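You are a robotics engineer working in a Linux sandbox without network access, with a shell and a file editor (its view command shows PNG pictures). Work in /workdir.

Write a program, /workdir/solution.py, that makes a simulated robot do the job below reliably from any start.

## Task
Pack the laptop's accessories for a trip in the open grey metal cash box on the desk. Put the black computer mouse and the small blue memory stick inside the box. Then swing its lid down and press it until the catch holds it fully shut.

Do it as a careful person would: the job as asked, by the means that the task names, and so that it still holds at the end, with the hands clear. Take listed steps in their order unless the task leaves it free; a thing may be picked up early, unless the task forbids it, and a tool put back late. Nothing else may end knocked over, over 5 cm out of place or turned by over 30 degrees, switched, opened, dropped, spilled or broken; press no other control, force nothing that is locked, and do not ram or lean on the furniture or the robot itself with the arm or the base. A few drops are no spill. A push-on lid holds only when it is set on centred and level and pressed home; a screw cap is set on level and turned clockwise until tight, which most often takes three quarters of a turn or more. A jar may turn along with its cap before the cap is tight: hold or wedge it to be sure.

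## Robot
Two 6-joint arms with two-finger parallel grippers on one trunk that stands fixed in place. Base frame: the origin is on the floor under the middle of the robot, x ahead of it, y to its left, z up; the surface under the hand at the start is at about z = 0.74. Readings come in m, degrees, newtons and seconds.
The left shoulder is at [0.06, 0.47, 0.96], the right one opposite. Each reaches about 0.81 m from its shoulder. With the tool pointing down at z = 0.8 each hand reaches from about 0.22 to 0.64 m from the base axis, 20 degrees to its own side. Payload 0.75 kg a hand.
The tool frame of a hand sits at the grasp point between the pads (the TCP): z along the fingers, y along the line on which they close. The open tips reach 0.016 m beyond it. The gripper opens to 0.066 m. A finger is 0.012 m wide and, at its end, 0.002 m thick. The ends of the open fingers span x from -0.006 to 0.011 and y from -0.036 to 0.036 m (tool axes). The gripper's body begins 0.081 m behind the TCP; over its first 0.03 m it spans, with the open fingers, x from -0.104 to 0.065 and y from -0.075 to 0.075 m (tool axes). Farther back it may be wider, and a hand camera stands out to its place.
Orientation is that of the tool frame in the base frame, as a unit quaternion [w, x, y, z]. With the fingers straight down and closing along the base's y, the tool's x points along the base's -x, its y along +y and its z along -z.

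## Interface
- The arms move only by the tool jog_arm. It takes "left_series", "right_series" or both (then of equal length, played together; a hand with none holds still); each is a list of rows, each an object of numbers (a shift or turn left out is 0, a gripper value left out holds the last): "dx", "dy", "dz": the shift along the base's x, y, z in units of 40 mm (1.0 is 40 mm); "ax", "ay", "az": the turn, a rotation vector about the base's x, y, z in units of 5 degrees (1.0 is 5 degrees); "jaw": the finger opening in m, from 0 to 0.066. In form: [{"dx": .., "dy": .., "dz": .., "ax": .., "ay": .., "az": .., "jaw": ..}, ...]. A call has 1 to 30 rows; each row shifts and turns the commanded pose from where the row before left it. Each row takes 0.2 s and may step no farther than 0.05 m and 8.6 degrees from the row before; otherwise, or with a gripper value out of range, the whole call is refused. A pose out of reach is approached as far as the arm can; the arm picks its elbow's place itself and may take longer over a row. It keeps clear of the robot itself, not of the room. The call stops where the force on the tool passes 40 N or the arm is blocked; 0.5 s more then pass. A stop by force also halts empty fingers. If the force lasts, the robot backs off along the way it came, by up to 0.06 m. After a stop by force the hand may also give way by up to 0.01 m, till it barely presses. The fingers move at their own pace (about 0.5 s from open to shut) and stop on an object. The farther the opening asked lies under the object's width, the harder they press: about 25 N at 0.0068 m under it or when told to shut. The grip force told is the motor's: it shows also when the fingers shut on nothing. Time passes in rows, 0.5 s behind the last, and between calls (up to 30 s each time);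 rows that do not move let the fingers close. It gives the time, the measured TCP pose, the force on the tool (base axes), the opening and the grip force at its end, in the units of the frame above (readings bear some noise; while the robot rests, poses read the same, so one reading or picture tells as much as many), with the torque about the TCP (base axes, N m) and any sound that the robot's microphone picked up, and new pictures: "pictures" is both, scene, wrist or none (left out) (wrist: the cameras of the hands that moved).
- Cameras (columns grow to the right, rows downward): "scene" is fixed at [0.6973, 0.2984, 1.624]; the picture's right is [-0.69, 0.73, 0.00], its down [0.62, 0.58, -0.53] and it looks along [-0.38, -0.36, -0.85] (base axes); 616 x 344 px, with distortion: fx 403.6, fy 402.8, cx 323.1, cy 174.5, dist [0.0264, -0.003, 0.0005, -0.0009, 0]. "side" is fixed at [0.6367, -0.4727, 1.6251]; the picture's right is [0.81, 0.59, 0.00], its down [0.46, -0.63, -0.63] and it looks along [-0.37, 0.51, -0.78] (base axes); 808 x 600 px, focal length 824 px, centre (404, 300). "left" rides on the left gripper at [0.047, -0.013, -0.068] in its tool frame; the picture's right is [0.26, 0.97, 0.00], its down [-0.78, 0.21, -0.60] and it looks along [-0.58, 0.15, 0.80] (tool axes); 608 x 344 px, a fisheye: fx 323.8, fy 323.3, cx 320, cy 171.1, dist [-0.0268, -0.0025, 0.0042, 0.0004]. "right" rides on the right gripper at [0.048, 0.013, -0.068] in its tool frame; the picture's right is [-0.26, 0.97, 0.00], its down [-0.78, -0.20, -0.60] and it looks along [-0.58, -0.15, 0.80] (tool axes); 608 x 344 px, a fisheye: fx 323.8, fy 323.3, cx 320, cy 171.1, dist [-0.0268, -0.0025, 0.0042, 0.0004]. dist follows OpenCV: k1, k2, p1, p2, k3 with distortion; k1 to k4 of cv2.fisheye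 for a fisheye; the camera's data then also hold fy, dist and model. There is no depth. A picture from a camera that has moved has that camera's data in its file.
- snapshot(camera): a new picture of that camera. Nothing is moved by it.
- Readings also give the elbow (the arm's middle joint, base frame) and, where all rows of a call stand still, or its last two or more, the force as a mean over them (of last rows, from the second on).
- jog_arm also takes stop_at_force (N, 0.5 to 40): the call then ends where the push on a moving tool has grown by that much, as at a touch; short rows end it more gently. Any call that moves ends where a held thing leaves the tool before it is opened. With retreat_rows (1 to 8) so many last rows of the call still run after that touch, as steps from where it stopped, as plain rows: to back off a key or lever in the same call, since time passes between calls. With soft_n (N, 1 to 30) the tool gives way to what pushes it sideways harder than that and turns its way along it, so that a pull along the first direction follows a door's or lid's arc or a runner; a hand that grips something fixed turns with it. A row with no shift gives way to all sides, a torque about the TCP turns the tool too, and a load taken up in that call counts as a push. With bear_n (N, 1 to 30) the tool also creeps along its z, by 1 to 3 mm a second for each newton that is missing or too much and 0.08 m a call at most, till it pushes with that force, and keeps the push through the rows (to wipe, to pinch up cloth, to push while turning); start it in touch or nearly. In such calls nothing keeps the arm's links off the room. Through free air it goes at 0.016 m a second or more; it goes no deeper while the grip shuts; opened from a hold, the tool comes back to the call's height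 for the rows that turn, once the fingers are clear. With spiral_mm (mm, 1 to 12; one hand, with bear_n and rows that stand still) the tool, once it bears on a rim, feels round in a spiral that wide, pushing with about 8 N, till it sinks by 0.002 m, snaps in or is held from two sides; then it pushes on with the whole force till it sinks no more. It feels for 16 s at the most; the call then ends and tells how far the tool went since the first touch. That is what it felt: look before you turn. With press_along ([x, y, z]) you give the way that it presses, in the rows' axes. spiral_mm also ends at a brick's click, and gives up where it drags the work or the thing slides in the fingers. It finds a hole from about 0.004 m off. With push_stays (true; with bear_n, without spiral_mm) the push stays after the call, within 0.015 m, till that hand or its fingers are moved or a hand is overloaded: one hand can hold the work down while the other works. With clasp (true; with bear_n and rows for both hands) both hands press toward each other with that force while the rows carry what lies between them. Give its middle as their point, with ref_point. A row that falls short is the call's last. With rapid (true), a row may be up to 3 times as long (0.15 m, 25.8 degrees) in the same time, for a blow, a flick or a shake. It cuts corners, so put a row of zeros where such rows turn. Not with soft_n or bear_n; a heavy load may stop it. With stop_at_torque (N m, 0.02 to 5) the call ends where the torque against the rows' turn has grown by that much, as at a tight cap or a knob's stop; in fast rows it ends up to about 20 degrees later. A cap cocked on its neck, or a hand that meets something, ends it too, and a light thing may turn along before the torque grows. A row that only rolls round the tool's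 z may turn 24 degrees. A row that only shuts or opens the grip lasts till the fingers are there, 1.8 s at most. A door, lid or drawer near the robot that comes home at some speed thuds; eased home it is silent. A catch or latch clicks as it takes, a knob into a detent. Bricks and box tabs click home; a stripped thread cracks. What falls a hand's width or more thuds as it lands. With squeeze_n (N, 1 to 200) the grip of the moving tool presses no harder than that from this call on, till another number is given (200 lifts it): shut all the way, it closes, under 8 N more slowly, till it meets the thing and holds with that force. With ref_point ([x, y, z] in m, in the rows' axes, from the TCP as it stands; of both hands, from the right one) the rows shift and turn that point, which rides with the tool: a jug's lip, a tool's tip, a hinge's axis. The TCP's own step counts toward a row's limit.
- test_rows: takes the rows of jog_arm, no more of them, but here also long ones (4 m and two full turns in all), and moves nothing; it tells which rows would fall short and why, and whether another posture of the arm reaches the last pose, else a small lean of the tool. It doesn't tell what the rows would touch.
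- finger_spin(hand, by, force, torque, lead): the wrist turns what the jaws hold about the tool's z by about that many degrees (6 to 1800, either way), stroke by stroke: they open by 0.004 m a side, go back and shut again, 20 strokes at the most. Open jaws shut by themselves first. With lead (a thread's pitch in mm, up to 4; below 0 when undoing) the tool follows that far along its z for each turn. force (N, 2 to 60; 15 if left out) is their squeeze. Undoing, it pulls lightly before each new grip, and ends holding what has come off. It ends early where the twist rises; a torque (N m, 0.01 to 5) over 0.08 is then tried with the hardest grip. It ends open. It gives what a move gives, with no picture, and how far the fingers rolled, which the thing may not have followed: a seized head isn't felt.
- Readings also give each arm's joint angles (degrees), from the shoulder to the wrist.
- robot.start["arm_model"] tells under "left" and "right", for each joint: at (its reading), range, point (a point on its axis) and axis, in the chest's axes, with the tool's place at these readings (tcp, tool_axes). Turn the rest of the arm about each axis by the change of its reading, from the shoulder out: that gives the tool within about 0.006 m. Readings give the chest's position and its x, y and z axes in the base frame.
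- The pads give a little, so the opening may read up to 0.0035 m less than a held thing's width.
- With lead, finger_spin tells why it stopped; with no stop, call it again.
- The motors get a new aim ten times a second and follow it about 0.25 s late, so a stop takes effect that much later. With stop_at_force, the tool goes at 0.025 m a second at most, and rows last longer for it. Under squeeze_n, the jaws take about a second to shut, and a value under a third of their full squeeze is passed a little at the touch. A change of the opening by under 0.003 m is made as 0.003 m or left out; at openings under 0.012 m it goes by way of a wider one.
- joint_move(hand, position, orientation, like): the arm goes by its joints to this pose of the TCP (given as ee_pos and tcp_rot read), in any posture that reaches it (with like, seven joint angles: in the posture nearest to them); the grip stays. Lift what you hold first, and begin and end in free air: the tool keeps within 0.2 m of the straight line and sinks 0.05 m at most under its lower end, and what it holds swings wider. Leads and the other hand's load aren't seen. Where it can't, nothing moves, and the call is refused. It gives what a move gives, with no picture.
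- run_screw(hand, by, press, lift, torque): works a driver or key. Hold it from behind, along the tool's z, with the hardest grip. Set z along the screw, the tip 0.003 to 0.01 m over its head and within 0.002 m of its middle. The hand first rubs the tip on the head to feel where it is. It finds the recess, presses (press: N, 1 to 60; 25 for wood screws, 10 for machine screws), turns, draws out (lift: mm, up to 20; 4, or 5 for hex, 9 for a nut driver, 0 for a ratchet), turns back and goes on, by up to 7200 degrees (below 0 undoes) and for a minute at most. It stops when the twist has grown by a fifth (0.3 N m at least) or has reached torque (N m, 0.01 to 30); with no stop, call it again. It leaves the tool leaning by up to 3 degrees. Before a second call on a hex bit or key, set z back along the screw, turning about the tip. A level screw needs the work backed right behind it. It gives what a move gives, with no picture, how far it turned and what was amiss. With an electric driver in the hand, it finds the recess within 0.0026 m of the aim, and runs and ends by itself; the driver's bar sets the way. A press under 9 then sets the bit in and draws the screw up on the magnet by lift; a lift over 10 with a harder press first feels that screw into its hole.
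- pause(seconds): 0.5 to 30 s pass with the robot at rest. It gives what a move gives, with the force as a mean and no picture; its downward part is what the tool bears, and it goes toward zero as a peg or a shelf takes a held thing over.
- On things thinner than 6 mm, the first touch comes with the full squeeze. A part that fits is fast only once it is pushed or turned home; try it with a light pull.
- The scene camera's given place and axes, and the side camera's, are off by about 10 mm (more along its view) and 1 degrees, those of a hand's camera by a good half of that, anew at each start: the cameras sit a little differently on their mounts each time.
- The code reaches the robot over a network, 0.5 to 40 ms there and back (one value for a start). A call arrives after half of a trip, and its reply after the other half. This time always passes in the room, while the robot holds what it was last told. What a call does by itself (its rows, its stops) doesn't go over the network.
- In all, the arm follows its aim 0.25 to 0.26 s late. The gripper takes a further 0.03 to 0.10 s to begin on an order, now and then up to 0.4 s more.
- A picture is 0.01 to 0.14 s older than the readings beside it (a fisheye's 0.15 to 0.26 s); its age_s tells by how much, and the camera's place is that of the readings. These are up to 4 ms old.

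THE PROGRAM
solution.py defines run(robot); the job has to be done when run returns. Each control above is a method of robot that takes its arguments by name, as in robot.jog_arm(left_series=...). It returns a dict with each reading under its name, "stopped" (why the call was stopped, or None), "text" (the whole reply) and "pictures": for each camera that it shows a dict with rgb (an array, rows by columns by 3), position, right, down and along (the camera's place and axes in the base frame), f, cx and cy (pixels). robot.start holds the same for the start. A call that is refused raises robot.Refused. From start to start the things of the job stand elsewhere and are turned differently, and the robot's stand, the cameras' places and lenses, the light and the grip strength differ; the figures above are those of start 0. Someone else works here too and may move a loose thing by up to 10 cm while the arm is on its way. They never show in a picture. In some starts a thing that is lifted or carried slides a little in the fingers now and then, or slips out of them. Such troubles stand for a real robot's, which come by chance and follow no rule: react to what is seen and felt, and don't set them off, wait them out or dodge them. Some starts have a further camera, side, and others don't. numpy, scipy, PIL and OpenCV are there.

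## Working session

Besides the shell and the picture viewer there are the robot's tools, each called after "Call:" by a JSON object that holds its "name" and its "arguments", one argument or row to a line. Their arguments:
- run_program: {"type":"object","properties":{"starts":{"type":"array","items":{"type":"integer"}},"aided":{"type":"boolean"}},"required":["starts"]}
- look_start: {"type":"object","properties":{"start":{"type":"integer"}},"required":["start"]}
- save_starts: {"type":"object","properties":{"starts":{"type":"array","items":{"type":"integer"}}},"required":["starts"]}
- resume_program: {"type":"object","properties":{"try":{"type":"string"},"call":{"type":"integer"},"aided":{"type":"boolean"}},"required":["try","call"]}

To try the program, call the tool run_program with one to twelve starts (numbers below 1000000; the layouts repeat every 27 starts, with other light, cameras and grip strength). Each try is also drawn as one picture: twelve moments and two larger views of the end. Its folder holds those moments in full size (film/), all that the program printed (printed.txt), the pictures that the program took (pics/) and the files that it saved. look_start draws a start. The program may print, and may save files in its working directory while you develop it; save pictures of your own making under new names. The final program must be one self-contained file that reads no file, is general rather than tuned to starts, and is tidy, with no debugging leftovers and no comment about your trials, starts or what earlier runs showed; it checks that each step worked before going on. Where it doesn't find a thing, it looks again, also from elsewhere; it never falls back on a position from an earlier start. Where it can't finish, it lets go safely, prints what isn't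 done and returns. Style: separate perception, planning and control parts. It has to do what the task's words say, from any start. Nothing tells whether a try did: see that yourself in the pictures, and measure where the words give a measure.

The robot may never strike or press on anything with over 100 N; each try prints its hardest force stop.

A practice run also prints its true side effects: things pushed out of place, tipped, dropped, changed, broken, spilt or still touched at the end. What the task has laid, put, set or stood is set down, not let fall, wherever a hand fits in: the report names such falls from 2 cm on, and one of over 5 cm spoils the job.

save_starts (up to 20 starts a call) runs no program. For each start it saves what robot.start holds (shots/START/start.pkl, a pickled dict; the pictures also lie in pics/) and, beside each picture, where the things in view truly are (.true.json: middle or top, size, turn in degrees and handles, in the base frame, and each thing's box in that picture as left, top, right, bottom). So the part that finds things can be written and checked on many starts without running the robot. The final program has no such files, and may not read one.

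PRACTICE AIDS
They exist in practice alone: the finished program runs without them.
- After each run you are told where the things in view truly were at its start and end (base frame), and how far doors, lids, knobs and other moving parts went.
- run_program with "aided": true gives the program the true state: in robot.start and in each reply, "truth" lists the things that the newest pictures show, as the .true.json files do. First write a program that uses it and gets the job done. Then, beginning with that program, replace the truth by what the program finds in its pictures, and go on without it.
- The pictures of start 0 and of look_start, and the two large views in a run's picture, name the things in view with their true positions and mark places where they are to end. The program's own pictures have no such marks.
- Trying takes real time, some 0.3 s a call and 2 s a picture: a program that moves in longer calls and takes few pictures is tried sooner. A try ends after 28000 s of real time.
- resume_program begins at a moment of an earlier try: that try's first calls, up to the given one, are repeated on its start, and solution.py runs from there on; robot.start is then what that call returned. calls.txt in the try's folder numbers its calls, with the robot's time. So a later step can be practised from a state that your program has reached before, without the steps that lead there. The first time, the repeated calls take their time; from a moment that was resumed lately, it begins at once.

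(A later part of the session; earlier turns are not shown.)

Call:
{"name": "run_program", "arguments": {
  "starts": [189,194,197,199,211,213,203,215,195,200,202,204]
}}

```text
start 189: the program ran to its end; ended at 297 s after 201 calls; force stops 0; side effects: none; picture: runs/023_start189/film.png
truly, at the start (base frame, m): computer mouse middle [0.542, 0.091, 0.757], turned 85.0 degrees; cash box top [0.389, -0.156, 0.744], turned -18.0 degrees; memory stick middle [0.235, 0.067, 0.744], turned 132.0 degrees; cash box lid middle [0.43, -0.032, 0.874], turned to 105.0 degrees (shut 0.0, open 105.0); document envelope middle [0.544, 0.771, 0.962], turned -89.0 degrees; stuffed envelope middle [0.555, 0.776, 0.967], turned -93.0 degrees; agenda middle [0.552, 0.767, 0.947], turned -89.0 degrees; magazine middle [0.554, 0.772, 0.955], turned -89.0 degrees; report middle [0.553, 0.773, 0.937], turned -88.0 degrees; document envelope middle [0.541, 0.774, 0.895], turned -91.0 degrees; stuffed envelope middle [0.544, 0.785, 0.901], turned -87.0 degrees; report middle [0.554, 0.784, 0.885], turned -88.0 degrees; time book middle [0.553, 0.773, 0.875], turned -88.0 degrees; stuffed envelope middle [0.546, 0.778, 0.843], turned -91.0 degrees; magazine middle [0.553, 0.765, 0.837], turned -88.0 degrees; diary middle [0.545, 0.775, 0.828], turned -90.0 degrees
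truly, at the end (base frame, m): computer mouse middle [0.339, -0.126, 0.761], turned 135.0 degrees; cash box top [0.389, -0.156, 0.744], turned -18.0 degrees; memory stick middle [0.433, -0.168, 0.748], turned 15.0 degrees; cash box lid middle [0.388, -0.158, 0.816], turned to -0.0 degrees (shut 0.0, open 105.0); document envelope middle [0.544, 0.771, 0.962], turned -89.0 degrees; stuffed envelope middle [0.555, 0.776, 0.967], turned -93.0 degrees; agenda middle [0.552, 0.767, 0.947], turned -89.0 degrees; magazine middle [0.554, 0.772, 0.955], turned -89.0 degrees; report middle [0.553, 0.773, 0.937], turned -88.0 degrees; document envelope middle [0.541, 0.774, 0.895], turned -91.0 degrees; stuffed envelope middle [0.544, 0.785, 0.901], turned -87.0 degrees; report middle [0.554, 0.784, 0.885], turned -88.0 degrees; time book middle [0.553, 0.773, 0.875], turned -88.0 degrees; laptop shift key middle [0.434, 0.495, 0.757], slid to -0.0 (shut 0.0, open 0.001); tied cable hank middle [0.486, -0.726, 0.778], turned -29.0 degrees; laptop z key middle [0.434, 0.468, 0.757], slid to -0.0 (shut 0.0, open 0.001)
truly, parts that move: cash box lid turns from 0 (shut) to 105 (open) degrees: 105 at the start, -0 to 105 on the way, -0 at the end; laptop enter key slides from 0 (shut) to 1 (open) mm: -0 at the start, -0 to -0 on the way, -0 at the end; laptop delete key slides from 0 (shut) to 1 (open) mm: -0 at the start, -0 to -0 on the way, -0 at the end; laptop semicolon key slides from 0 (shut) to 1 (open) mm: -0 at the start, -0 to -0 on the way, -0 at the end; laptop period key slides from 0 (shut) to 1 (open) mm: -0 at the start, -0 to -0 on the way, -0 at the end; laptop power button slides from 0 (shut) to 1 (open) mm: -0 at the start, -0 to -0 on the way, -0 at the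 end; laptop p key slides from 0 (shut) to 1 (open) mm: -0 at the start, -0 to -0 on the way, -0 at the end; laptop l key slides from 0 (shut) to 1 (open) mm: -0 at the start, -0 to -0 on the way, -0 at the end
Done: the mouse and the memory stick are in the box and its lid is shut.

start 194: the program ran to its end; ended at 356 s after 253 calls; force stops 0; side effects: none; picture: runs/023_start194/film.png
truly, at the start (base frame, m): computer mouse middle [0.525, 0.114, 0.757], turned -78.0 degrees; cash box top [0.361, -0.122, 0.744], turned -55.0 degrees; memory stick middle [0.248, 0.178, 0.744], turned 128.0 degrees; cash box lid middle [0.468, -0.047, 0.874], turned to 105.0 degrees (shut 0.0, open 105.0); cash box middle [0.361, -0.122, 0.766], turned -55.0 degrees; laptop enter key middle [0.457, 0.242, 0.757], slid to -0.0 (shut 0.0, open 0.001); laptop period key middle [0.434, 0.288, 0.757], slid to -0.0 (shut 0.0, open 0.001); laptop semicolon key middle [0.457, 0.277, 0.757], slid to -0.0 (shut 0.0, open 0.001); laptop delete key middle [0.502, 0.238, 0.757], slid to -0.0 (shut 0.0, open 0.001); laptop p key middle [0.479, 0.277, 0.757], slid to -0.0 (shut 0.0, open 0.001); laptop comma key middle [0.434, 0.311, 0.757], slid to -0.0 (shut 0.0, open 0.001); laptop power button middle [0.532, 0.22, 0.757], slid to -0.0 (shut 0.0, open 0.001); laptop l key middle [0.457, 0.299, 0.757], slid to -0.0 (shut 0.0, open 0.001); laptop zero key middle [0.502, 0.277, 0.757], slid to -0.0 (shut 0.0, open 0.001); laptop o key middle [0.479, 0.299, 0.757], slid to -0.0 (shut 0.0, open 0.001); laptop m key middle [0.434, 0.333, 0.757], slid to -0.0 (shut 0.0, open 0.001)
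truly, at the end (base frame, m): computer mouse middle [0.347, -0.068, 0.761], turned -27.0 degrees; cash box top [0.361, -0.122, 0.744], turned -55.0 degrees; memory stick middle [0.381, -0.164, 0.748], turned 175.0 degrees; cash box lid middle [0.359, -0.123, 0.816], turned to -0.0 degrees (shut 0.0, open 105.0); document envelope middle [0.544, 0.771, 0.962], turned -89.0 degrees; stuffed envelope middle [0.555, 0.776, 0.967], turned -93.0 degrees; agenda middle [0.552, 0.767, 0.947], turned -89.0 degrees; magazine middle [0.554, 0.772, 0.955], turned -89.0 degrees; report middle [0.553, 0.773, 0.937], turned -88.0 degrees; document envelope middle [0.541, 0.774, 0.895], turned -91.0 degrees; stuffed envelope middle [0.544, 0.785, 0.901], turned -87.0 degrees; report middle [0.554, 0.784, 0.885], turned -88.0 degrees; time book middle [0.553, 0.773, 0.875], turned -88.0 degrees; laptop shift key middle [0.434, 0.495, 0.757], slid to -0.0 (shut 0.0, open 0.001); tied cable hank middle [0.486, -0.726, 0.778], turned -29.0 degrees; laptop z key middle [0.434, 0.468, 0.757], slid to -0.0 (shut 0.0, open 0.001)
truly, parts that move: cash box lid turns from 0 (shut) to 105 (open) degrees: 105 at the start, -0 to 105 on the way, -0 at the end; laptop enter key slides from 0 (shut) to 1 (open) mm: -0 at the start, -0 to -0 on the way, -0 at the end; laptop period key slides from 0 (shut) to 1 (open) mm: -0 at the start, -0 to -0 on the way, -0 at the end; laptop semicolon key slides from 0 (shut) to 1 (open) mm: -0 at the start, -0 to -0 on the way, -0 at the end; laptop delete key slides from 0 (shut) to 1 (open) mm: -0 at the start, -0 to -0 on the way, -0 at the end; laptop p key slides from 0 (shut) to 1 (open) mm: -0 at the start, -0 to -0 on the way, -0 at the end;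 laptop comma key slides from 0 (shut) to 1 (open) mm: -0 at the start, -0 to -0 on the way, -0 at the end; laptop power button slides from 0 (shut) to 1 (open) mm: -0 at the start, -0 to -0 on the way, -0 at the end
Done: the mouse and the memory stick are in the box and its lid is shut.

start 197: the program ran to its end; ended at 303 s after 204 calls; force stops 0; side effects: none; picture: runs/023_start197/film.png
truly, at the start (base frame, m): computer mouse middle [0.534, 0.136, 0.757], turned -5.0 degrees; cash box top [0.42, -0.107, 0.744], turned 77.0 degrees; memory stick middle [0.272, 0.21, 0.744], turned -130.0 degrees; cash box lid middle [0.293, -0.078, 0.874], turned to 105.0 degrees (shut 0.0, open 105.0); cash box middle [0.42, -0.107, 0.766], turned 77.0 degrees; laptop enter key middle [0.457, 0.242, 0.757], slid to -0.0 (shut 0.0, open 0.001); laptop period key middle [0.434, 0.288, 0.757], slid to -0.0 (shut 0.0, open 0.001); laptop semicolon key middle [0.457, 0.277, 0.757], slid to -0.0 (shut 0.0, open 0.001); laptop comma key middle [0.434, 0.311, 0.757], slid to -0.0 (shut 0.0, open 0.001); laptop l key middle [0.457, 0.299, 0.757], slid to -0.0 (shut 0.0, open 0.001); laptop delete key middle [0.502, 0.238, 0.757], slid to -0.0 (shut 0.0, open 0.001); laptop p key middle [0.479, 0.277, 0.757], slid to -0.0 (shut 0.0, open 0.001); laptop m key middle [0.434, 0.333, 0.757], slid to -0.0 (shut 0.0, open 0.001); laptop k key middle [0.457, 0.322, 0.757], slid to -0.0 (shut 0.0, open 0.001); laptop o key middle [0.479, 0.299, 0.757], slid to -0.0 (shut 0.0, open 0.001); laptop zero key middle [0.502, 0.277, 0.757], slid to -0.0 (shut 0.0, open 0.001)
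truly, at the end (base frame, m): computer mouse middle [0.444, -0.067, 0.761], turned -71.0 degrees; cash box top [0.42, -0.107, 0.744], turned 77.0 degrees; memory stick middle [0.426, -0.164, 0.748], turned -63.0 degrees; cash box lid middle [0.422, -0.107, 0.816], turned to -0.0 degrees (shut 0.0, open 105.0); document envelope middle [0.544, 0.771, 0.962], turned -89.0 degrees; stuffed envelope middle [0.555, 0.776, 0.967], turned -93.0 degrees; agenda middle [0.552, 0.767, 0.947], turned -89.0 degrees; magazine middle [0.554, 0.772, 0.955], turned -89.0 degrees; report middle [0.553, 0.773, 0.937], turned -88.0 degrees; document envelope middle [0.541, 0.774, 0.895], turned -91.0 degrees; stuffed envelope middle [0.544, 0.785, 0.901], turned -87.0 degrees; tied cable hank middle [0.486, -0.726, 0.778], turned -29.0 degrees; laptop shift key middle [0.434, 0.495, 0.757], slid to -0.0 (shut 0.0, open 0.001); report middle [0.554, 0.784, 0.885], turned -88.0 degrees; time book middle [0.553, 0.773, 0.875], turned -88.0 degrees; tied cable hank middle [0.42, -0.835, 0.763], turned -30.0 degrees
truly, parts that move: cash box lid turns from 0 (shut) to 105 (open) degrees: 105 at the start, -0 to 105 on the way, -0 at the end; laptop enter key slides from 0 (shut) to 1 (open) mm: -0 at the start, -0 to -0 on the way, -0 at the end; laptop period key slides from 0 (shut) to 1 (open) mm: -0 at the start, -0 to -0 on the way, -0 at the end; laptop semicolon key slides from 0 (shut) to 1 (open) mm: -0 at the start, -0 to -0 on the way, -0 at the end; laptop comma key slides from 0 (shut) to 1 (open) mm: -0 at the start, -0 to -0 on the way, -0 at the end; laptop l key slides from 0 (shut) to 1 (open) mm: -0 at the start, -0 to -0 on the way, -0 at the end; laptop delete key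 slides from 0 (shut) to 1 (open) mm: -0 at the start, -0 to -0 on the way, -0 at the end; laptop p key slides from 0 (shut) to 1 (open) mm: -0 at the start, -0 to -0 on the way, -0 at the end
Done: the mouse and the memory stick are in the box and its lid is shut.

start 199: the program ran to its end; ended at 301 s after 204 calls; force stops 0; side effects: none; picture: runs/023_start199/film.png
truly, at the start (base frame, m): computer mouse middle [0.426, 0.046, 0.757], turned 153.0 degrees; cash box top [0.371, -0.166, 0.744], turned -40.0 degrees; memory stick middle [0.321, 0.054, 0.744], turned -39.0 degrees; cash box lid middle [0.455, -0.066, 0.874], turned to 105.0 degrees (shut 0.0, open 105.0); cash box middle [0.371, -0.166, 0.766], turned -40.0 degrees; laptop enter key middle [0.407, 0.192, 0.757], slid to -0.0 (shut 0.0, open 0.001); laptop delete key middle [0.452, 0.188, 0.757], slid to -0.0 (shut 0.0, open 0.001); laptop period key middle [0.384, 0.238, 0.757], slid to -0.0 (shut 0.0, open 0.001); laptop semicolon key middle [0.407, 0.227, 0.757], slid to -0.0 (shut 0.0, open 0.001); laptop power button middle [0.482, 0.17, 0.757], slid to -0.0 (shut 0.0, open 0.001); laptop p key middle [0.429, 0.227, 0.757], slid to -0.0 (shut 0.0, open 0.001); laptop l key middle [0.407, 0.249, 0.757], slid to -0.0 (shut 0.0, open 0.001); laptop comma key middle [0.384, 0.261, 0.757], slid to -0.0 (shut 0.0, open 0.001); laptop zero key middle [0.452, 0.227, 0.757], slid to -0.0 (shut 0.0, open 0.001); laptop o key middle [0.429, 0.249, 0.757], slid to -0.0 (shut 0.0, open 0.001); ballpoint pen middle [0.611, 0.079, 0.818], turned 15.0 degrees
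truly, at the end (base frame, m): computer mouse middle [0.335, -0.136, 0.761], turned 137.0 degrees; cash box top [0.371, -0.166, 0.744], turned -40.0 degrees; memory stick middle [0.421, -0.188, 0.748], turned -36.0 degrees; cash box lid middle [0.37, -0.168, 0.816], turned to -0.0 degrees (shut 0.0, open 105.0); document envelope middle [0.494, 0.721, 0.962], turned -89.0 degrees; stuffed envelope middle [0.505, 0.726, 0.967], turned -93.0 degrees; magazine middle [0.504, 0.722, 0.955], turned -89.0 degrees; agenda middle [0.502, 0.717, 0.947], turned -89.0 degrees; report middle [0.503, 0.723, 0.937], turned -88.0 degrees; document envelope middle [0.491, 0.724, 0.895], turned -91.0 degrees; stuffed envelope middle [0.494, 0.735, 0.901], turned -87.0 degrees; report middle [0.504, 0.734, 0.885], turned -88.0 degrees; time book middle [0.503, 0.723, 0.875], turned -88.0 degrees; stuffed envelope middle [0.496, 0.728, 0.843], turned -91.0 degrees; magazine middle [0.503, 0.715, 0.837], turned -88.0 degrees; diary middle [0.495, 0.725, 0.828], turned -90.0 degrees
truly, parts that move: cash box lid turns from 0 (shut) to 105 (open) degrees: 105 at the start, -0 to 105 on the way, -0 at the end; laptop enter key slides from 0 (shut) to 1 (open) mm: -0 at the start, -0 to -0 on the way, -0 at the end; laptop delete key slides from 0 (shut) to 1 (open) mm: -0 at the start, -0 to -0 on the way, -0 at the end; laptop period key slides from 0 (shut) to 1 (open) mm: -0 at the start, -0 to -0 on the way, -0 at the end; laptop semicolon key slides from 0 (shut) to 1 (open) mm: -0 at the start, -0 to -0 on the way, -0 at the end; laptop power button slides from 0 (shut) to 1 (open) mm: -0 at the start, -0 to -0 on the way, -0 at the end; laptop p key slides from 0 (shut) to 1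 (open) mm: -0 at the start, -0 to -0 on the way, -0 at the end; laptop l key slides from 0 (shut) to 1 (open) mm: -0 at the start, -0 to -0 on the way, -0 at the end
Done: the mouse and the memory stick are in the box and its lid is shut.

start 211: the program ran to its end; ended at 382 s after 266 calls; force stops 3, the hardest at 40 N; side effects: backup stick was dropped, not set down; memory stick was let fall 6 cm into its place; picture: runs/023_start211/film.png
truly, at the start (base frame, m): computer mouse middle [0.559, 0.126, 0.757], turned 158.0 degrees; cash box top [0.321, -0.072, 0.744], turned 4.0 degrees; memory stick middle [0.403, 0.128, 0.744], turned 113.0 degrees; cash box lid middle [0.312, 0.057, 0.874], turned to 105.0 degrees (shut 0.0, open 105.0); cash box middle [0.321, -0.072, 0.766], turned 4.0 degrees; laptop enter key middle [0.457, 0.242, 0.757], slid to -0.0 (shut 0.0, open 0.001); laptop period key middle [0.434, 0.288, 0.757], slid to -0.0 (shut 0.0, open 0.001); laptop semicolon key middle [0.457, 0.277, 0.757], slid to -0.0 (shut 0.0, open 0.001); laptop comma key middle [0.434, 0.311, 0.757], slid to -0.0 (shut 0.0, open 0.001); laptop delete key middle [0.502, 0.238, 0.757], slid to -0.0 (shut 0.0, open 0.001); laptop l key middle [0.457, 0.299, 0.757], slid to -0.0 (shut 0.0, open 0.001); laptop p key middle [0.479, 0.277, 0.757], slid to -0.0 (shut 0.0, open 0.001); laptop m key middle [0.434, 0.333, 0.757], slid to -0.0 (shut 0.0, open 0.001); laptop o key middle [0.479, 0.299, 0.757], slid to -0.0 (shut 0.0, open 0.001); laptop k key middle [0.457, 0.322, 0.757], slid to -0.0 (shut 0.0, open 0.001); laptop zero key middle [0.502, 0.277, 0.757], slid to -0.0 (shut 0.0, open 0.001)
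truly, at the end (base frame, m): computer mouse middle [0.273, -0.074, 0.761], turned 172.0 degrees; cash box top [0.321, -0.072, 0.744], turned 4.0 degrees; memory stick middle [0.305, -0.134, 0.748], turned 178.0 degrees; cash box lid middle [0.321, -0.075, 0.816], turned to -0.0 degrees (shut 0.0, open 105.0); document envelope middle [0.544, 0.771, 0.962], turned -89.0 degrees; stuffed envelope middle [0.555, 0.776, 0.967], turned -93.0 degrees; agenda middle [0.552, 0.767, 0.947], turned -89.0 degrees; magazine middle [0.554, 0.772, 0.955], turned -89.0 degrees; report middle [0.553, 0.773, 0.937], turned -88.0 degrees; document envelope middle [0.541, 0.774, 0.895], turned -91.0 degrees; stuffed envelope middle [0.544, 0.785, 0.901], turned -87.0 degrees; tied cable hank middle [0.486, -0.726, 0.778], turned -29.0 degrees; tied cable hank middle [0.42, -0.835, 0.763], turned -30.0 degrees; report middle [0.554, 0.784, 0.885], turned -88.0 degrees; time book middle [0.553, 0.773, 0.875], turned -88.0 degrees; laptop shift key middle [0.434, 0.495, 0.757], slid to -0.0 (shut 0.0, open 0.001)
truly, parts that move: cash box lid turns from 0 (shut) to 105 (open) degrees: 105 at the start, -0 to 105 on the way, -0 at the end; laptop enter key slides from 0 (shut) to 1 (open) mm: -0 at the start, -0 to -0 on the way, -0 at the end; laptop period key slides from 0 (shut) to 1 (open) mm: -0 at the start, -0 to -0 on the way, -0 at the end; laptop semicolon key slides from 0 (shut) to 1 (open) mm: -0 at the start, -0 to -0 on the way, -0 at the end; laptop comma key slides from 0 (shut) to 1 (open) mm: -0 at the start, -0 to -0 on the way, -0 at the end; laptop delete key slides from 0 (shut) to 1 (open) mm: -0 at the start, -0 to -0 on the way, -0 at the end; laptop l key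 slides from 0 (shut) to 1 (open) mm: -0 at the start, -0 to -0 on the way, -0 at the end; laptop p key slides from 0 (shut) to 1 (open) mm: -0 at the start, -0 to -0 on the way, -0 at the end
Trying again: the left arm stopped in row 5 (left hand): the held thing left the tool.
Trying again: the left arm stopped in row 29 (left hand): the held thing left the tool.
Done: the mouse and the memory stick are in the box and its lid is shut.

start 213: the program ran to its end; ended at 304 s after 232 calls; force stops 0; side effects: none; picture: runs/023_start213/film.png
truly, at the start (base frame, m): computer mouse middle [0.428, 0.034, 0.757], turned -8.0 degrees; cash box top [0.422, -0.198, 0.744], turned -73.0 degrees; memory stick middle [0.259, 0.083, 0.744], turned 60.0 degrees; cash box lid middle [0.546, -0.16, 0.874], turned to 105.0 degrees (shut 0.0, open 105.0); cash box middle [0.422, -0.198, 0.766], turned -73.0 degrees; laptop enter key middle [0.507, 0.192, 0.757], slid to -0.0 (shut 0.0, open 0.001); laptop period key middle [0.484, 0.238, 0.757], slid to -0.0 (shut 0.0, open 0.001); laptop semicolon key middle [0.507, 0.227, 0.757], slid to -0.0 (shut 0.0, open 0.001); laptop comma key middle [0.484, 0.261, 0.757], slid to -0.0 (shut 0.0, open 0.001); laptop delete key middle [0.552, 0.188, 0.757], slid to -0.0 (shut 0.0, open 0.001); laptop l key middle [0.507, 0.249, 0.757], slid to -0.0 (shut 0.0, open 0.001); laptop p key middle [0.529, 0.227, 0.757], slid to -0.0 (shut 0.0, open 0.001)
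truly, at the end (base frame, m): computer mouse middle [0.435, -0.246, 0.761], turned 148.0 degrees; cash box top [0.422, -0.198, 0.744], turned -73.0 degrees; memory stick middle [0.397, -0.15, 0.748], turned 62.0 degrees; cash box lid middle [0.42, -0.199, 0.816], turned to -0.0 degrees (shut 0.0, open 105.0); document envelope middle [0.594, 0.721, 0.962], turned -89.0 degrees; stuffed envelope middle [0.605, 0.726, 0.967], turned -93.0 degrees; magazine middle [0.604, 0.722, 0.955], turned -89.0 degrees; agenda middle [0.602, 0.717, 0.947], turned -89.0 degrees; report middle [0.603, 0.723, 0.937], turned -88.0 degrees; document envelope middle [0.591, 0.724, 0.895], turned -91.0 degrees; stuffed envelope middle [0.594, 0.735, 0.901], turned -87.0 degrees
truly, parts that move: cash box lid turns from 0 (shut) to 105 (open) degrees: 105 at the start, -0 to 105 on the way, -0 at the end; laptop enter key slides from 0 (shut) to 1 (open) mm: -0 at the start, -0 to -0 on the way, -0 at the end; laptop period key slides from 0 (shut) to 1 (open) mm: -0 at the start, -0 to -0 on the way, -0 at the end; laptop semicolon key slides from 0 (shut) to 1 (open) mm: -0 at the start, -0 to -0 on the way, -0 at the end; laptop comma key slides from 0 (shut) to 1 (open) mm: -0 at the start, -0 to -0 on the way, -0 at the end; laptop delete key slides from 0 (shut) to 1 (open) mm: -0 at the start, -0 to -0 on the way, -0 at the end; laptop l key slides from 0 (shut) to 1 (open) mm: -0 at the start, -0 to -0 on the way, -0 at the end; laptop p key slides from 0 (shut) to 1 (open) mm: -0 at the start, -0 to -0 on the way, -0 at the end
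Trying again: the left arm stopped in row 5 (left hand): the held thing left the tool.
Done: the mouse and the memory stick are in the box and its lid is shut.

start 203: the program ran to its end; ended at 366 s after 266 calls; force stops 0; side effects: none; picture: runs/023_start203/film.png
truly, at the start (base frame, m): computer mouse middle [0.425, 0.086, 0.757], turned -164.0 degrees; cash box top [0.512, -0.134, 0.744], turned -104.0 degrees; memory stick middle [0.314, 0.103, 0.744], turned 155.0 degrees; cash box lid middle [0.638, -0.165, 0.874], turned to 105.0 degrees (shut 0.0, open 105.0); laptop enter key middle [0.507, 0.242, 0.757], slid to -0.0 (shut 0.0, open 0.001); cash box middle [0.512, -0.134, 0.766], turned -104.0 degrees; laptop period key middle [0.484, 0.288, 0.757], slid to -0.0 (shut 0.0, open 0.001); laptop semicolon key middle [0.507, 0.277, 0.757], slid to -0.0 (shut 0.0, open 0.001); laptop comma key middle [0.484, 0.311, 0.757], slid to -0.0 (shut 0.0, open 0.001); laptop delete key middle [0.552, 0.238, 0.757], slid to -0.0 (shut 0.0, open 0.001); laptop l key middle [0.507, 0.299, 0.757], slid to -0.0 (shut 0.0, open 0.001); laptop p key middle [0.529, 0.277, 0.757], slid to -0.0 (shut 0.0, open 0.001)
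truly, at the end (base frame, m): computer mouse middle [0.501, -0.161, 0.761], turned 170.0 degrees; cash box top [0.512, -0.134, 0.744], turned -104.0 degrees; memory stick middle [0.53, -0.07, 0.748], turned -133.0 degrees; cash box lid middle [0.51, -0.133, 0.816], turned to -0.0 degrees (shut 0.0, open 105.0); document envelope middle [0.594, 0.771, 0.962], turned -89.0 degrees; stuffed envelope middle [0.605, 0.776, 0.967], turned -93.0 degrees; agenda middle [0.602, 0.767, 0.947], turned -89.0 degrees
truly, parts that move: cash box lid turns from 0 (shut) to 105 (open) degrees: 105 at the start, -0 to 105 on the way, -0 at the end; laptop enter key slides from 0 (shut) to 1 (open) mm: -0 at the start, -0 to -0 on the way, -0 at the end; laptop period key slides from 0 (shut) to 1 (open) mm: -0 at the start, -0 to -0 on the way, -0 at the end; laptop semicolon key slides from 0 (shut) to 1 (open) mm: -0 at the start, -0 to -0 on the way, -0 at the end; laptop comma key slides from 0 (shut) to 1 (open) mm: -0 at the start, -0 to -0 on the way, -0 at the end; laptop delete key slides from 0 (shut) to 1 (open) mm: -0 at the start, -0 to -0 on the way, -0 at the end; laptop l key slides from 0 (shut) to 1 (open) mm: -0 at the start, -0 to -0 on the way, -0 at the end; laptop p key slides from 0 (shut) to 1 (open) mm: -0 at the start, -0 to -0 on the way, -0 at the end
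Trying again: the computer mouse is not where it was expected.
Done: the mouse and the memory stick are in the box and its lid is shut.

start 215: the program ran to its end; ended at 253 s after 158 calls; force stops 0; side effects: none; picture: runs/023_start215/film.png
truly, at the start (base frame, m): computer mouse middle [0.563, 0.146, 0.757], turned 175.0 degrees; cash box top [0.37, -0.035, 0.744], turned -168.0 degrees; memory stick middle [0.371, 0.161, 0.744], turned -144.0 degrees; cash box lid middle [0.396, -0.162, 0.874], turned to 105.0 degrees (shut 0.0, open 105.0); cash box middle [0.37, -0.035, 0.766], turned -168.0 degrees; laptop enter key middle [0.507, 0.292, 0.757], slid to -0.0 (shut 0.0, open 0.001); laptop period key middle [0.484, 0.338, 0.757], slid to -0.0 (shut 0.0, open 0.001); laptop semicolon key middle [0.507, 0.327, 0.757], slid to -0.0 (shut 0.0, open 0.001); laptop comma key middle [0.484, 0.361, 0.757], slid to -0.0 (shut 0.0, open 0.001); laptop l key middle [0.507, 0.349, 0.757], slid to -0.0 (shut 0.0, open 0.001); laptop delete key middle [0.552, 0.288, 0.757], slid to -0.0 (shut 0.0, open 0.001); laptop p key middle [0.529, 0.327, 0.757], slid to -0.0 (shut 0.0, open 0.001); laptop m key middle [0.484, 0.383, 0.757], slid to -0.0 (shut 0.0, open 0.001); laptop k key middle [0.507, 0.372, 0.757], slid to -0.0 (shut 0.0, open 0.001); laptop o key middle [0.529, 0.349, 0.757], slid to -0.0 (shut 0.0, open 0.001); laptop zero key middle [0.552, 0.327, 0.757], slid to -0.0 (shut 0.0, open 0.001)
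truly, at the end (base frame, m): computer mouse middle [0.325, -0.031, 0.761], turned 60.0 degrees; cash box top [0.37, -0.035, 0.744], turned -168.0 degrees; memory stick middle [0.411, -0.016, 0.748], turned 87.0 degrees; cash box lid middle [0.37, -0.033, 0.816], turned to -0.0 degrees (shut 0.0, open 105.0)
truly, parts that move: cash box lid turns from 0 (shut) to 105 (open) degrees: 105 at the start, -0 to 105 on the way, -0 at the end; laptop enter key slides from 0 (shut) to 1 (open) mm: -0 at the start, -0 to -0 on the way, -0 at the end; laptop period key slides from 0 (shut) to 1 (open) mm: -0 at the start, -0 to -0 on the way, -0 at the end; laptop semicolon key slides from 0 (shut) to 1 (open) mm: -0 at the start, -0 to -0 on the way, -0 at the end; laptop comma key slides from 0 (shut) to 1 (open) mm: -0 at the start, -0 to -0 on the way, -0 at the end; laptop l key slides from 0 (shut) to 1 (open) mm: -0 at the start, -0 to -0 on the way, -0 at the end; laptop delete key slides from 0 (shut) to 1 (open) mm: -0 at the start, -0 to -0 on the way, -0 at the end; laptop p key slides from 0 (shut) to 1 (open) mm: -0 at the start, -0 to -0 on the way, -0 at the end
Trying again: the computer mouse is not where it was expected.
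Done: the mouse and the memory stick are in the box and its lid is shut.

start 195: the program ran to its end; ended at 251 s after 158 calls; force stops 0; side effects: none; picture: runs/023_start195/film.png
truly, at the start (base frame, m): computer mouse middle [0.528, 0.09, 0.757], turned 177.0 degrees; cash box top [0.375, -0.127, 0.744], turned 122.0 degrees; memory stick middle [0.283, 0.113, 0.744], turned -93.0 degrees; cash box lid middle [0.265, -0.196, 0.874], turned to 105.0 degrees (shut 0.0, open 105.0); cash box middle [0.375, -0.127, 0.766], turned 122.0 degrees; laptop enter key middle [0.507, 0.192, 0.757], slid to -0.0 (shut 0.0, open 0.001); laptop period key middle [0.484, 0.238, 0.757], slid to -0.0 (shut 0.0, open 0.001); laptop semicolon key middle [0.507, 0.227, 0.757], slid to -0.0 (shut 0.0, open 0.001); laptop comma key middle [0.484, 0.261, 0.757], slid to -0.0 (shut 0.0, open 0.001); laptop l key middle [0.507, 0.249, 0.757], slid to -0.0 (shut 0.0, open 0.001); laptop m key middle [0.484, 0.283, 0.757], slid to -0.0 (shut 0.0, open 0.001); laptop p key middle [0.529, 0.227, 0.757], slid to -0.0 (shut 0.0, open 0.001); laptop delete key middle [0.552, 0.188, 0.757], slid to -0.0 (shut 0.0, open 0.001); laptop k key middle [0.507, 0.272, 0.757], slid to -0.0 (shut 0.0, open 0.001); laptop o key middle [0.529, 0.249, 0.757], slid to -0.0 (shut 0.0, open 0.001); laptop n key middle [0.484, 0.306, 0.757], slid to -0.0 (shut 0.0, open 0.001)
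truly, at the end (base frame, m): computer mouse middle [0.339, -0.101, 0.761], turned 92.0 degrees; cash box top [0.375, -0.127, 0.744], turned 122.0 degrees; memory stick middle [0.404, -0.182, 0.748], turned 106.0 degrees; cash box lid middle [0.377, -0.126, 0.816], turned to -0.0 degrees (shut 0.0, open 105.0); document envelope middle [0.594, 0.721, 0.962], turned -89.0 degrees; magazine middle [0.604, 0.722, 0.955], turned -89.0 degrees; agenda middle [0.602, 0.717, 0.947], turned -89.0 degrees; report middle [0.603, 0.723, 0.937], turned -88.0 degrees
truly, parts that move: cash box lid turns from 0 (shut) to 105 (open) degrees: 105 at the start, -0 to 105 on the way, -0 at the end; laptop enter key slides from 0 (shut) to 1 (open) mm: -0 at the start, -0 to -0 on the way, -0 at the end; laptop period key slides from 0 (shut) to 1 (open) mm: -0 at the start, -0 to -0 on the way, -0 at the end; laptop semicolon key slides from 0 (shut) to 1 (open) mm: -0 at the start, -0 to -0 on the way, -0 at the end; laptop comma key slides from 0 (shut) to 1 (open) mm: -0 at the start, -0 to -0 on the way, -0 at the end; laptop l key slides from 0 (shut) to 1 (open) mm: -0 at the start, -0 to -0 on the way, -0 at the end; laptop m key slides from 0 (shut) to 1 (open) mm: -0 at the start, -0 to -0 on the way, -0 at the end; laptop p key slides from 0 (shut) to 1 (open) mm: -0 at the start, -0 to -0 on the way, -0 at the end
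Done: the mouse and the memory stick are in the box and its lid is shut.

start 200: the program ran to its end; ended at 239 s after 152 calls; force stops 0; side effects: none; picture: runs/023_start200/film.png
truly, at the start (base frame, m): computer mouse middle [0.475, 0.077, 0.757], turned -172.0 degrees; cash box top [0.34, -0.124, 0.744], turned -118.0 degrees; memory stick middle [0.238, 0.19, 0.744], turned 77.0 degrees; cash box lid middle [0.455, -0.185, 0.874], turned to 105.0 degrees (shut 0.0, open 105.0); cash box middle [0.34, -0.124, 0.766], turned -118.0 degrees; laptop enter key middle [0.457, 0.242, 0.757], slid to -0.0 (shut 0.0, open 0.001); laptop period key middle [0.434, 0.288, 0.757], slid to -0.0 (shut 0.0, open 0.001); laptop semicolon key middle [0.457, 0.277, 0.757], slid to -0.0 (shut 0.0, open 0.001); laptop delete key middle [0.502, 0.238, 0.757], slid to -0.0 (shut 0.0, open 0.001); laptop p key middle [0.479, 0.277, 0.757], slid to -0.0 (shut 0.0, open 0.001); laptop power button middle [0.532, 0.22, 0.757], slid to -0.0 (shut 0.0, open 0.001); laptop comma key middle [0.434, 0.311, 0.757], slid to -0.0 (shut 0.0, open 0.001); laptop l key middle [0.457, 0.299, 0.757], slid to -0.0 (shut 0.0, open 0.001); laptop zero key middle [0.502, 0.277, 0.757], slid to -0.0 (shut 0.0, open 0.001); laptop o key middle [0.479, 0.299, 0.757], slid to -0.0 (shut 0.0, open 0.001); laptop m key middle [0.434, 0.333, 0.757], slid to -0.0 (shut 0.0, open 0.001)
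truly, at the end (base frame, m): computer mouse middle [0.352, -0.088, 0.761], turned 151.0 degrees; cash box top [0.34, -0.124, 0.744], turned -118.0 degrees; memory stick middle [0.32, -0.179, 0.748], turned 133.0 degrees; cash box lid middle [0.338, -0.123, 0.816], turned to -0.0 degrees (shut 0.0, open 105.0); document envelope middle [0.544, 0.771, 0.962], turned -89.0 degrees; stuffed envelope middle [0.555, 0.776, 0.967], turned -93.0 degrees; agenda middle [0.552, 0.767, 0.947], turned -89.0 degrees; magazine middle [0.554, 0.772, 0.955], turned -89.0 degrees; report middle [0.553, 0.773, 0.937], turned -88.0 degrees; document envelope middle [0.541, 0.774, 0.895], turned -91.0 degrees; stuffed envelope middle [0.544, 0.785, 0.901], turned -87.0 degrees; tied cable hank middle [0.486, -0.726, 0.778], turned -29.0 degrees; report middle [0.554, 0.784, 0.885], turned -88.0 degrees; time book middle [0.553, 0.773, 0.875], turned -88.0 degrees; laptop shift key middle [0.434, 0.495, 0.757], slid to -0.0 (shut 0.0, open 0.001); tied cable hank middle [0.42, -0.835, 0.763], turned -30.0 degrees
truly, parts that move: cash box lid turns from 0 (shut) to 105 (open) degrees: 105 at the start, -0 to 105 on the way, -0 at the end; laptop enter key slides from 0 (shut) to 1 (open) mm: -0 at the start, -0 to -0 on the way, -0 at the end; laptop period key slides from 0 (shut) to 1 (open) mm: -0 at the start, -0 to -0 on the way, -0 at the end; laptop semicolon key slides from 0 (shut) to 1 (open) mm: -0 at the start, -0 to -0 on the way, -0 at the end; laptop delete key slides from 0 (shut) to 1 (open) mm: -0 at the start, -0 to -0 on the way, -0 at the end; laptop p key slides from 0 (shut) to 1 (open) mm: -0 at the start, -0 to -0 on the way, -0 at the end; laptop power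 button slides from 0 (shut) to 1 (open) mm: -0 at the start, -0 to -0 on the way, -0 at the end; laptop comma key slides from 0 (shut) to 1 (open) mm: -0 at the start, -0 to -0 on the way, -0 at the end
Done: the mouse and the memory stick are in the box and its lid is shut.

start 202: the program ran to its end; ended at 303 s after 202 calls; force stops 0; side effects: none; picture: runs/023_start202/film.png
truly, at the start (base frame, m): computer mouse middle [0.438, 0.179, 0.757], turned -3.0 degrees; cash box top [0.417, -0.027, 0.744], turned -153.0 degrees; memory stick middle [0.323, 0.167, 0.744], turned 98.0 degrees; cash box lid middle [0.476, -0.143, 0.874], turned to 105.0 degrees (shut 0.0, open 105.0); cash box middle [0.417, -0.027, 0.766], turned -153.0 degrees; laptop enter key middle [0.507, 0.292, 0.757], slid to -0.0 (shut 0.0, open 0.001); laptop period key middle [0.484, 0.338, 0.757], slid to -0.0 (shut 0.0, open 0.001); laptop semicolon key middle [0.507, 0.327, 0.757], slid to -0.0 (shut 0.0, open 0.001); laptop comma key middle [0.484, 0.361, 0.757], slid to -0.0 (shut 0.0, open 0.001); laptop l key middle [0.507, 0.349, 0.757], slid to -0.0 (shut 0.0, open 0.001); laptop delete key middle [0.552, 0.288, 0.757], slid to -0.0 (shut 0.0, open 0.001); laptop p key middle [0.529, 0.327, 0.757], slid to -0.0 (shut 0.0, open 0.001); laptop m key middle [0.484, 0.383, 0.757], slid to -0.0 (shut 0.0, open 0.001); laptop k key middle [0.507, 0.372, 0.757], slid to -0.0 (shut 0.0, open 0.001); laptop o key middle [0.529, 0.349, 0.757], slid to -0.0 (shut 0.0, open 0.001)
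truly, at the end (base frame, m): computer mouse middle [0.376, -0.043, 0.761], turned -90.0 degrees; cash box top [0.417, -0.027, 0.744], turned -153.0 degrees; memory stick middle [0.452, 0.018, 0.748], turned -77.0 degrees; cash box lid middle [0.416, -0.025, 0.816], turned to -0.0 degrees (shut 0.0, open 105.0); laptop shift key middle [0.484, 0.545, 0.757], slid to -0.0 (shut 0.0, open 0.001)
truly, parts that move: cash box lid turns from 0 (shut) to 105 (open) degrees: 105 at the start, -0 to 105 on the way, -0 at the end; laptop enter key slides from 0 (shut) to 1 (open) mm: -0 at the start, -0 to -0 on the way, -0 at the end; laptop period key slides from 0 (shut) to 1 (open) mm: -0 at the start, -0 to -0 on the way, -0 at the end; laptop semicolon key slides from 0 (shut) to 1 (open) mm: -0 at the start, -0 to -0 on the way, -0 at the end; laptop comma key slides from 0 (shut) to 1 (open) mm: -0 at the start, -0 to -0 on the way, -0 at the end; laptop l key slides from 0 (shut) to 1 (open) mm: -0 at the start, -0 to -0 on the way, -0 at the end; laptop delete key slides from 0 (shut) to 1 (open) mm: -0 at the start, -0 to -0 on the way, -0 at the end; laptop p key slides from 0 (shut) to 1 (open) mm: -0 at the start, -0 to -0 on the way, -0 at the end
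Done: the mouse and the memory stick are in the box and its lid is shut.

start 204: the program ran to its end; ended at 337 s after 254 calls; force stops 0; side effects: none; picture: runs/023_start204/film.png
truly, at the start (base frame, m): computer mouse middle [0.431, 0.063, 0.757], turned -1.0 degrees; cash box top [0.423, -0.173, 0.744], turned 117.0 degrees; memory stick middle [0.248, 0.105, 0.744], turned 179.0 degrees; cash box lid middle [0.307, -0.231, 0.874], turned to 105.0 degrees (shut 0.0, open 105.0); cash box middle [0.423, -0.173, 0.766], turned 117.0 degrees; laptop enter key middle [0.457, 0.192, 0.757], slid to -0.0 (shut 0.0, open 0.001); laptop period key middle [0.434, 0.238, 0.757], slid to -0.0 (shut 0.0, open 0.001); laptop semicolon key middle [0.457, 0.227, 0.757], slid to -0.0 (shut 0.0, open 0.001); laptop delete key middle [0.502, 0.188, 0.757], slid to -0.0 (shut 0.0, open 0.001); laptop p key middle [0.479, 0.227, 0.757], slid to -0.0 (shut 0.0, open 0.001); laptop comma key middle [0.434, 0.261, 0.757], slid to -0.0 (shut 0.0, open 0.001); laptop power button middle [0.532, 0.17, 0.757], slid to -0.0 (shut 0.0, open 0.001); laptop l key middle [0.457, 0.249, 0.757], slid to -0.0 (shut 0.0, open 0.001); laptop zero key middle [0.502, 0.227, 0.757], slid to -0.0 (shut 0.0, open 0.001); laptop o key middle [0.479, 0.249, 0.757], slid to -0.0 (shut 0.0, open 0.001); laptop m key middle [0.434, 0.283, 0.757], slid to -0.0 (shut 0.0, open 0.001)
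truly, at the end (base frame, m): computer mouse middle [0.451, -0.206, 0.761], turned 61.0 degrees; cash box top [0.423, -0.173, 0.744], turned 117.0 degrees; memory stick middle [0.397, -0.111, 0.748], turned -34.0 degrees; cash box lid middle [0.425, -0.172, 0.816], turned to -0.0 degrees (shut 0.0, open 105.0); tied cable hank middle [0.486, -0.776, 0.778], turned -29.0 degrees
truly, parts that move: cash box lid turns from 0 (shut) to 105 (open) degrees: 105 at the start, -0 to 105 on the way, -0 at the end; laptop enter key slides from 0 (shut) to 1 (open) mm: -0 at the start, -0 to -0 on the way, -0 at the end; laptop period key slides from 0 (shut) to 1 (open) mm: -0 at the start, -0 to -0 on the way, -0 at the end; laptop semicolon key slides from 0 (shut) to 1 (open) mm: -0 at the start, -0 to -0 on the way, -0 at the end; laptop delete key slides from 0 (shut) to 1 (open) mm: -0 at the start, -0 to -0 on the way, -0 at the end; laptop p key slides from 0 (shut) to 1 (open) mm: -0 at the start, -0 to -0 on the way, -0 at the end; laptop comma key slides from 0 (shut) to 1 (open) mm: -0 at the start, -0 to -0 on the way, -0 at the end; laptop power button slides from 0 (shut) to 1 (open) mm: -0 at the start, -0 to -0 on the way, -0 at the end
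Done: the mouse and the memory stick are in the box and its lid is shut.
```

```bash
cd /workdir; grep -v "feel left\|skim err" runs/023_start211/dbg.txt | cut -c1-200
```

```text
[18] survey [ 0.323 -0.069  0.091] {'laptop': array([0.429, 0.365, 4.725]), 'mug': array([0.683, 0.145, 0.002]), 'phone stand': array([ 0.653, -0.018,  4.731]), 'computer mouse': array([0.558, 0.13 , 
[18]   options 15.0
[18] computer mouse [0.558 0.13  2.768 0.   ] left [-8. -9.] 339
[22]   close [ 0.1  1.4 -0.6  0. ] support 1.00 rise -4 
[25]   close [-0.8  1.4 -1.   0. ] support 1.00 rise -6 
[27]   close [ 1.6 -0.5  0.1  0. ] support 1.00 rise -5 
[38]   touch short 0.5
[39]  slide [-0.014 -0.027 -0.298  0.   ]
[49]   close [-8.6 -6.8  7.7  0. ] support 1.00 rise 3 
[49]   options 3.5
[49] computer mouse [0.536 0.098 5.72  0.   ] left [-8.  0.] 328
[53]   close [-0.1 -2.5  2.2  0. ] support 1.00 rise 1 
[56]   close [-1.   1.5 -1.1  0. ] support 1.00 rise -0 
[58]   close [ 1.9 -0.5 -0.5  0. ] support 1.00 rise 1 
[67]   touch short 2.0
[69]   grip 0.0588
[73]   lift 13 0.0588
[74] PRINT Trying again: the left arm stopped in row 5 (left hand): the held thing left the tool.
[81]   search 0 [(array([0.531, 0.087]), np.float64(0.98)), (array([0.534, 0.085]), np.float64(1.0))]
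[81]   options 5.6
[81] computer mouse [0.533 0.086 2.629 0.   ] left [-8.  0.] 331
[85]   close [2.1 7.6 1.5 0. ] support 0.97 rise -1 
[88]   close [ 1.8  1.2 -0.8  0. ] support 0.94 rise -0 
[90]   close [ 1.3 -2.  -0.2  0. ] support 1.00 rise 1 
[104]   touch short 1.7
[106]   grip 0.0588
[109]   lift 9 0.0588
[111]   lift 75 0.0588
[111]  to [ 2.790e-01 -7.500e-02  6.112e+00  4.000e-03] in box
[112]   ENDED EARLY clock: 148.6
[113]   ENDED EARLY clock: 150.5
[114]   ENDED EARLY clock: 153.4
[119]   box check (array([-0.8, -1.2,  0.2]), array([0.67]))
[132]   rests short 4.6 0.0585
[136]   close [-0.6  7.   3.3  0. ] support 1.00 rise 7 
[136]   options 10.8
[136] memory stick [0.396 0.136 1.995 0.   ] left [24.  0.] 114
[142]   close [7.3 1.1 1.8 0. ] support 1.00 rise 0 
[145]   close [ 1.8 -1.2  0.2  0. ] support 1.00 rise 2 
[147]   close [-0.7  0.2  0.3  0. ] support 1.00 rise 0 
[159]   touch short 1.4
[161]   grip 0.0168
[162]   lift 11 0.0168
[164]   lift 75 0.0168
[164]  to [0.47  0.13  1.745 0.   ] relay
[168]   box check (array([ 0. , -0.1, -0.1]), array([0.68]))
[177]   rests short 9.5 0.0168
[181]   close [-3.4 -7.3 -0.4  0. ] support 1.00 rise 5 
[181]   options 8.6
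[181] memory stick [0.467 0.123 1.739 0.   ] left [-16.   9.] 280
[187]   close [ 0.2 -6.7  0.1  0. ] support 1.00 rise 3 
[190]   close [1.8 0.1 0.7 0. ] support 1.00 rise 3 
[192]   close [-0.8  1.5 -0.6  0. ] support 1.00 rise 1 
[205]   touch short 4.9
[207]   grip 0.0171
[209]   lift 11 0.0171
[210]   lift 67 0.0168
[210]  to [ 2.530e-01 -1.250e-01  5.589e+00  4.000e-03] in box
[211] PRINT Trying again: the left arm stopped in row 29 (left hand): the held thing left the tool.
[218]   search 0 [(array([ 0.302, -0.128]), np.float64(1.0)), (array([ 0.345, -0.283]), np.float64(0.85)), (array([ 0.321, -0.325]), np.float64(0.77)), (array([ 0.331, -0.274]), np.float64(0.9))]
[223]   search 1 [(array([ 0.302, -0.128]), np.float64(1.0)), (array([ 0.345, -0.283]), np.float64(0.85)), (array([ 0.321, -0.325]), np.float64(0.77)), (array([ 0.331, -0.274]), np.float64(0.9)), (arr
[229]   search 2 [(array([ 0.302, -0.128]), np.float64(1.0)), (array([ 0.345, -0.283]), np.float64(0.85)), (array([ 0.321, -0.325]), np.float64(0.77)), (array([ 0.331, -0.274]), np.float64(0.9)), (arr
[233]   box check (array([1.5, 1.8, 0. ]), array([0.58, 0.67]))
[233]   contents computer mouse [ 0.275 -0.072 -0.129  0.   ]
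[233]   contents memory stick [ 0.301 -0.132 -0.028  0.   ]
[235] plan_swing left [0.306 0.134 0.948] [-0.   -0.41 -0.91]
[238]   box check (array([-0. ,  0.3,  0.1]), array([0.66]))
[242]   swung 1 [-1.  1. -9.]
[244] plan_press right [ 0.327 -0.125  0.881] [ 0.  0. -1.]
[248]   box check (array([ 2.2, -5.2,  0.6]), array([0.66]))
[259]   pressed 0 6.0 [-3.2 -3.8 20. ]
[264]   lid [array([0.57, 0.68]), array([0.35])]
[264] PRINT Done: the mouse and the memory stick are in the box and its lid is shut.
```

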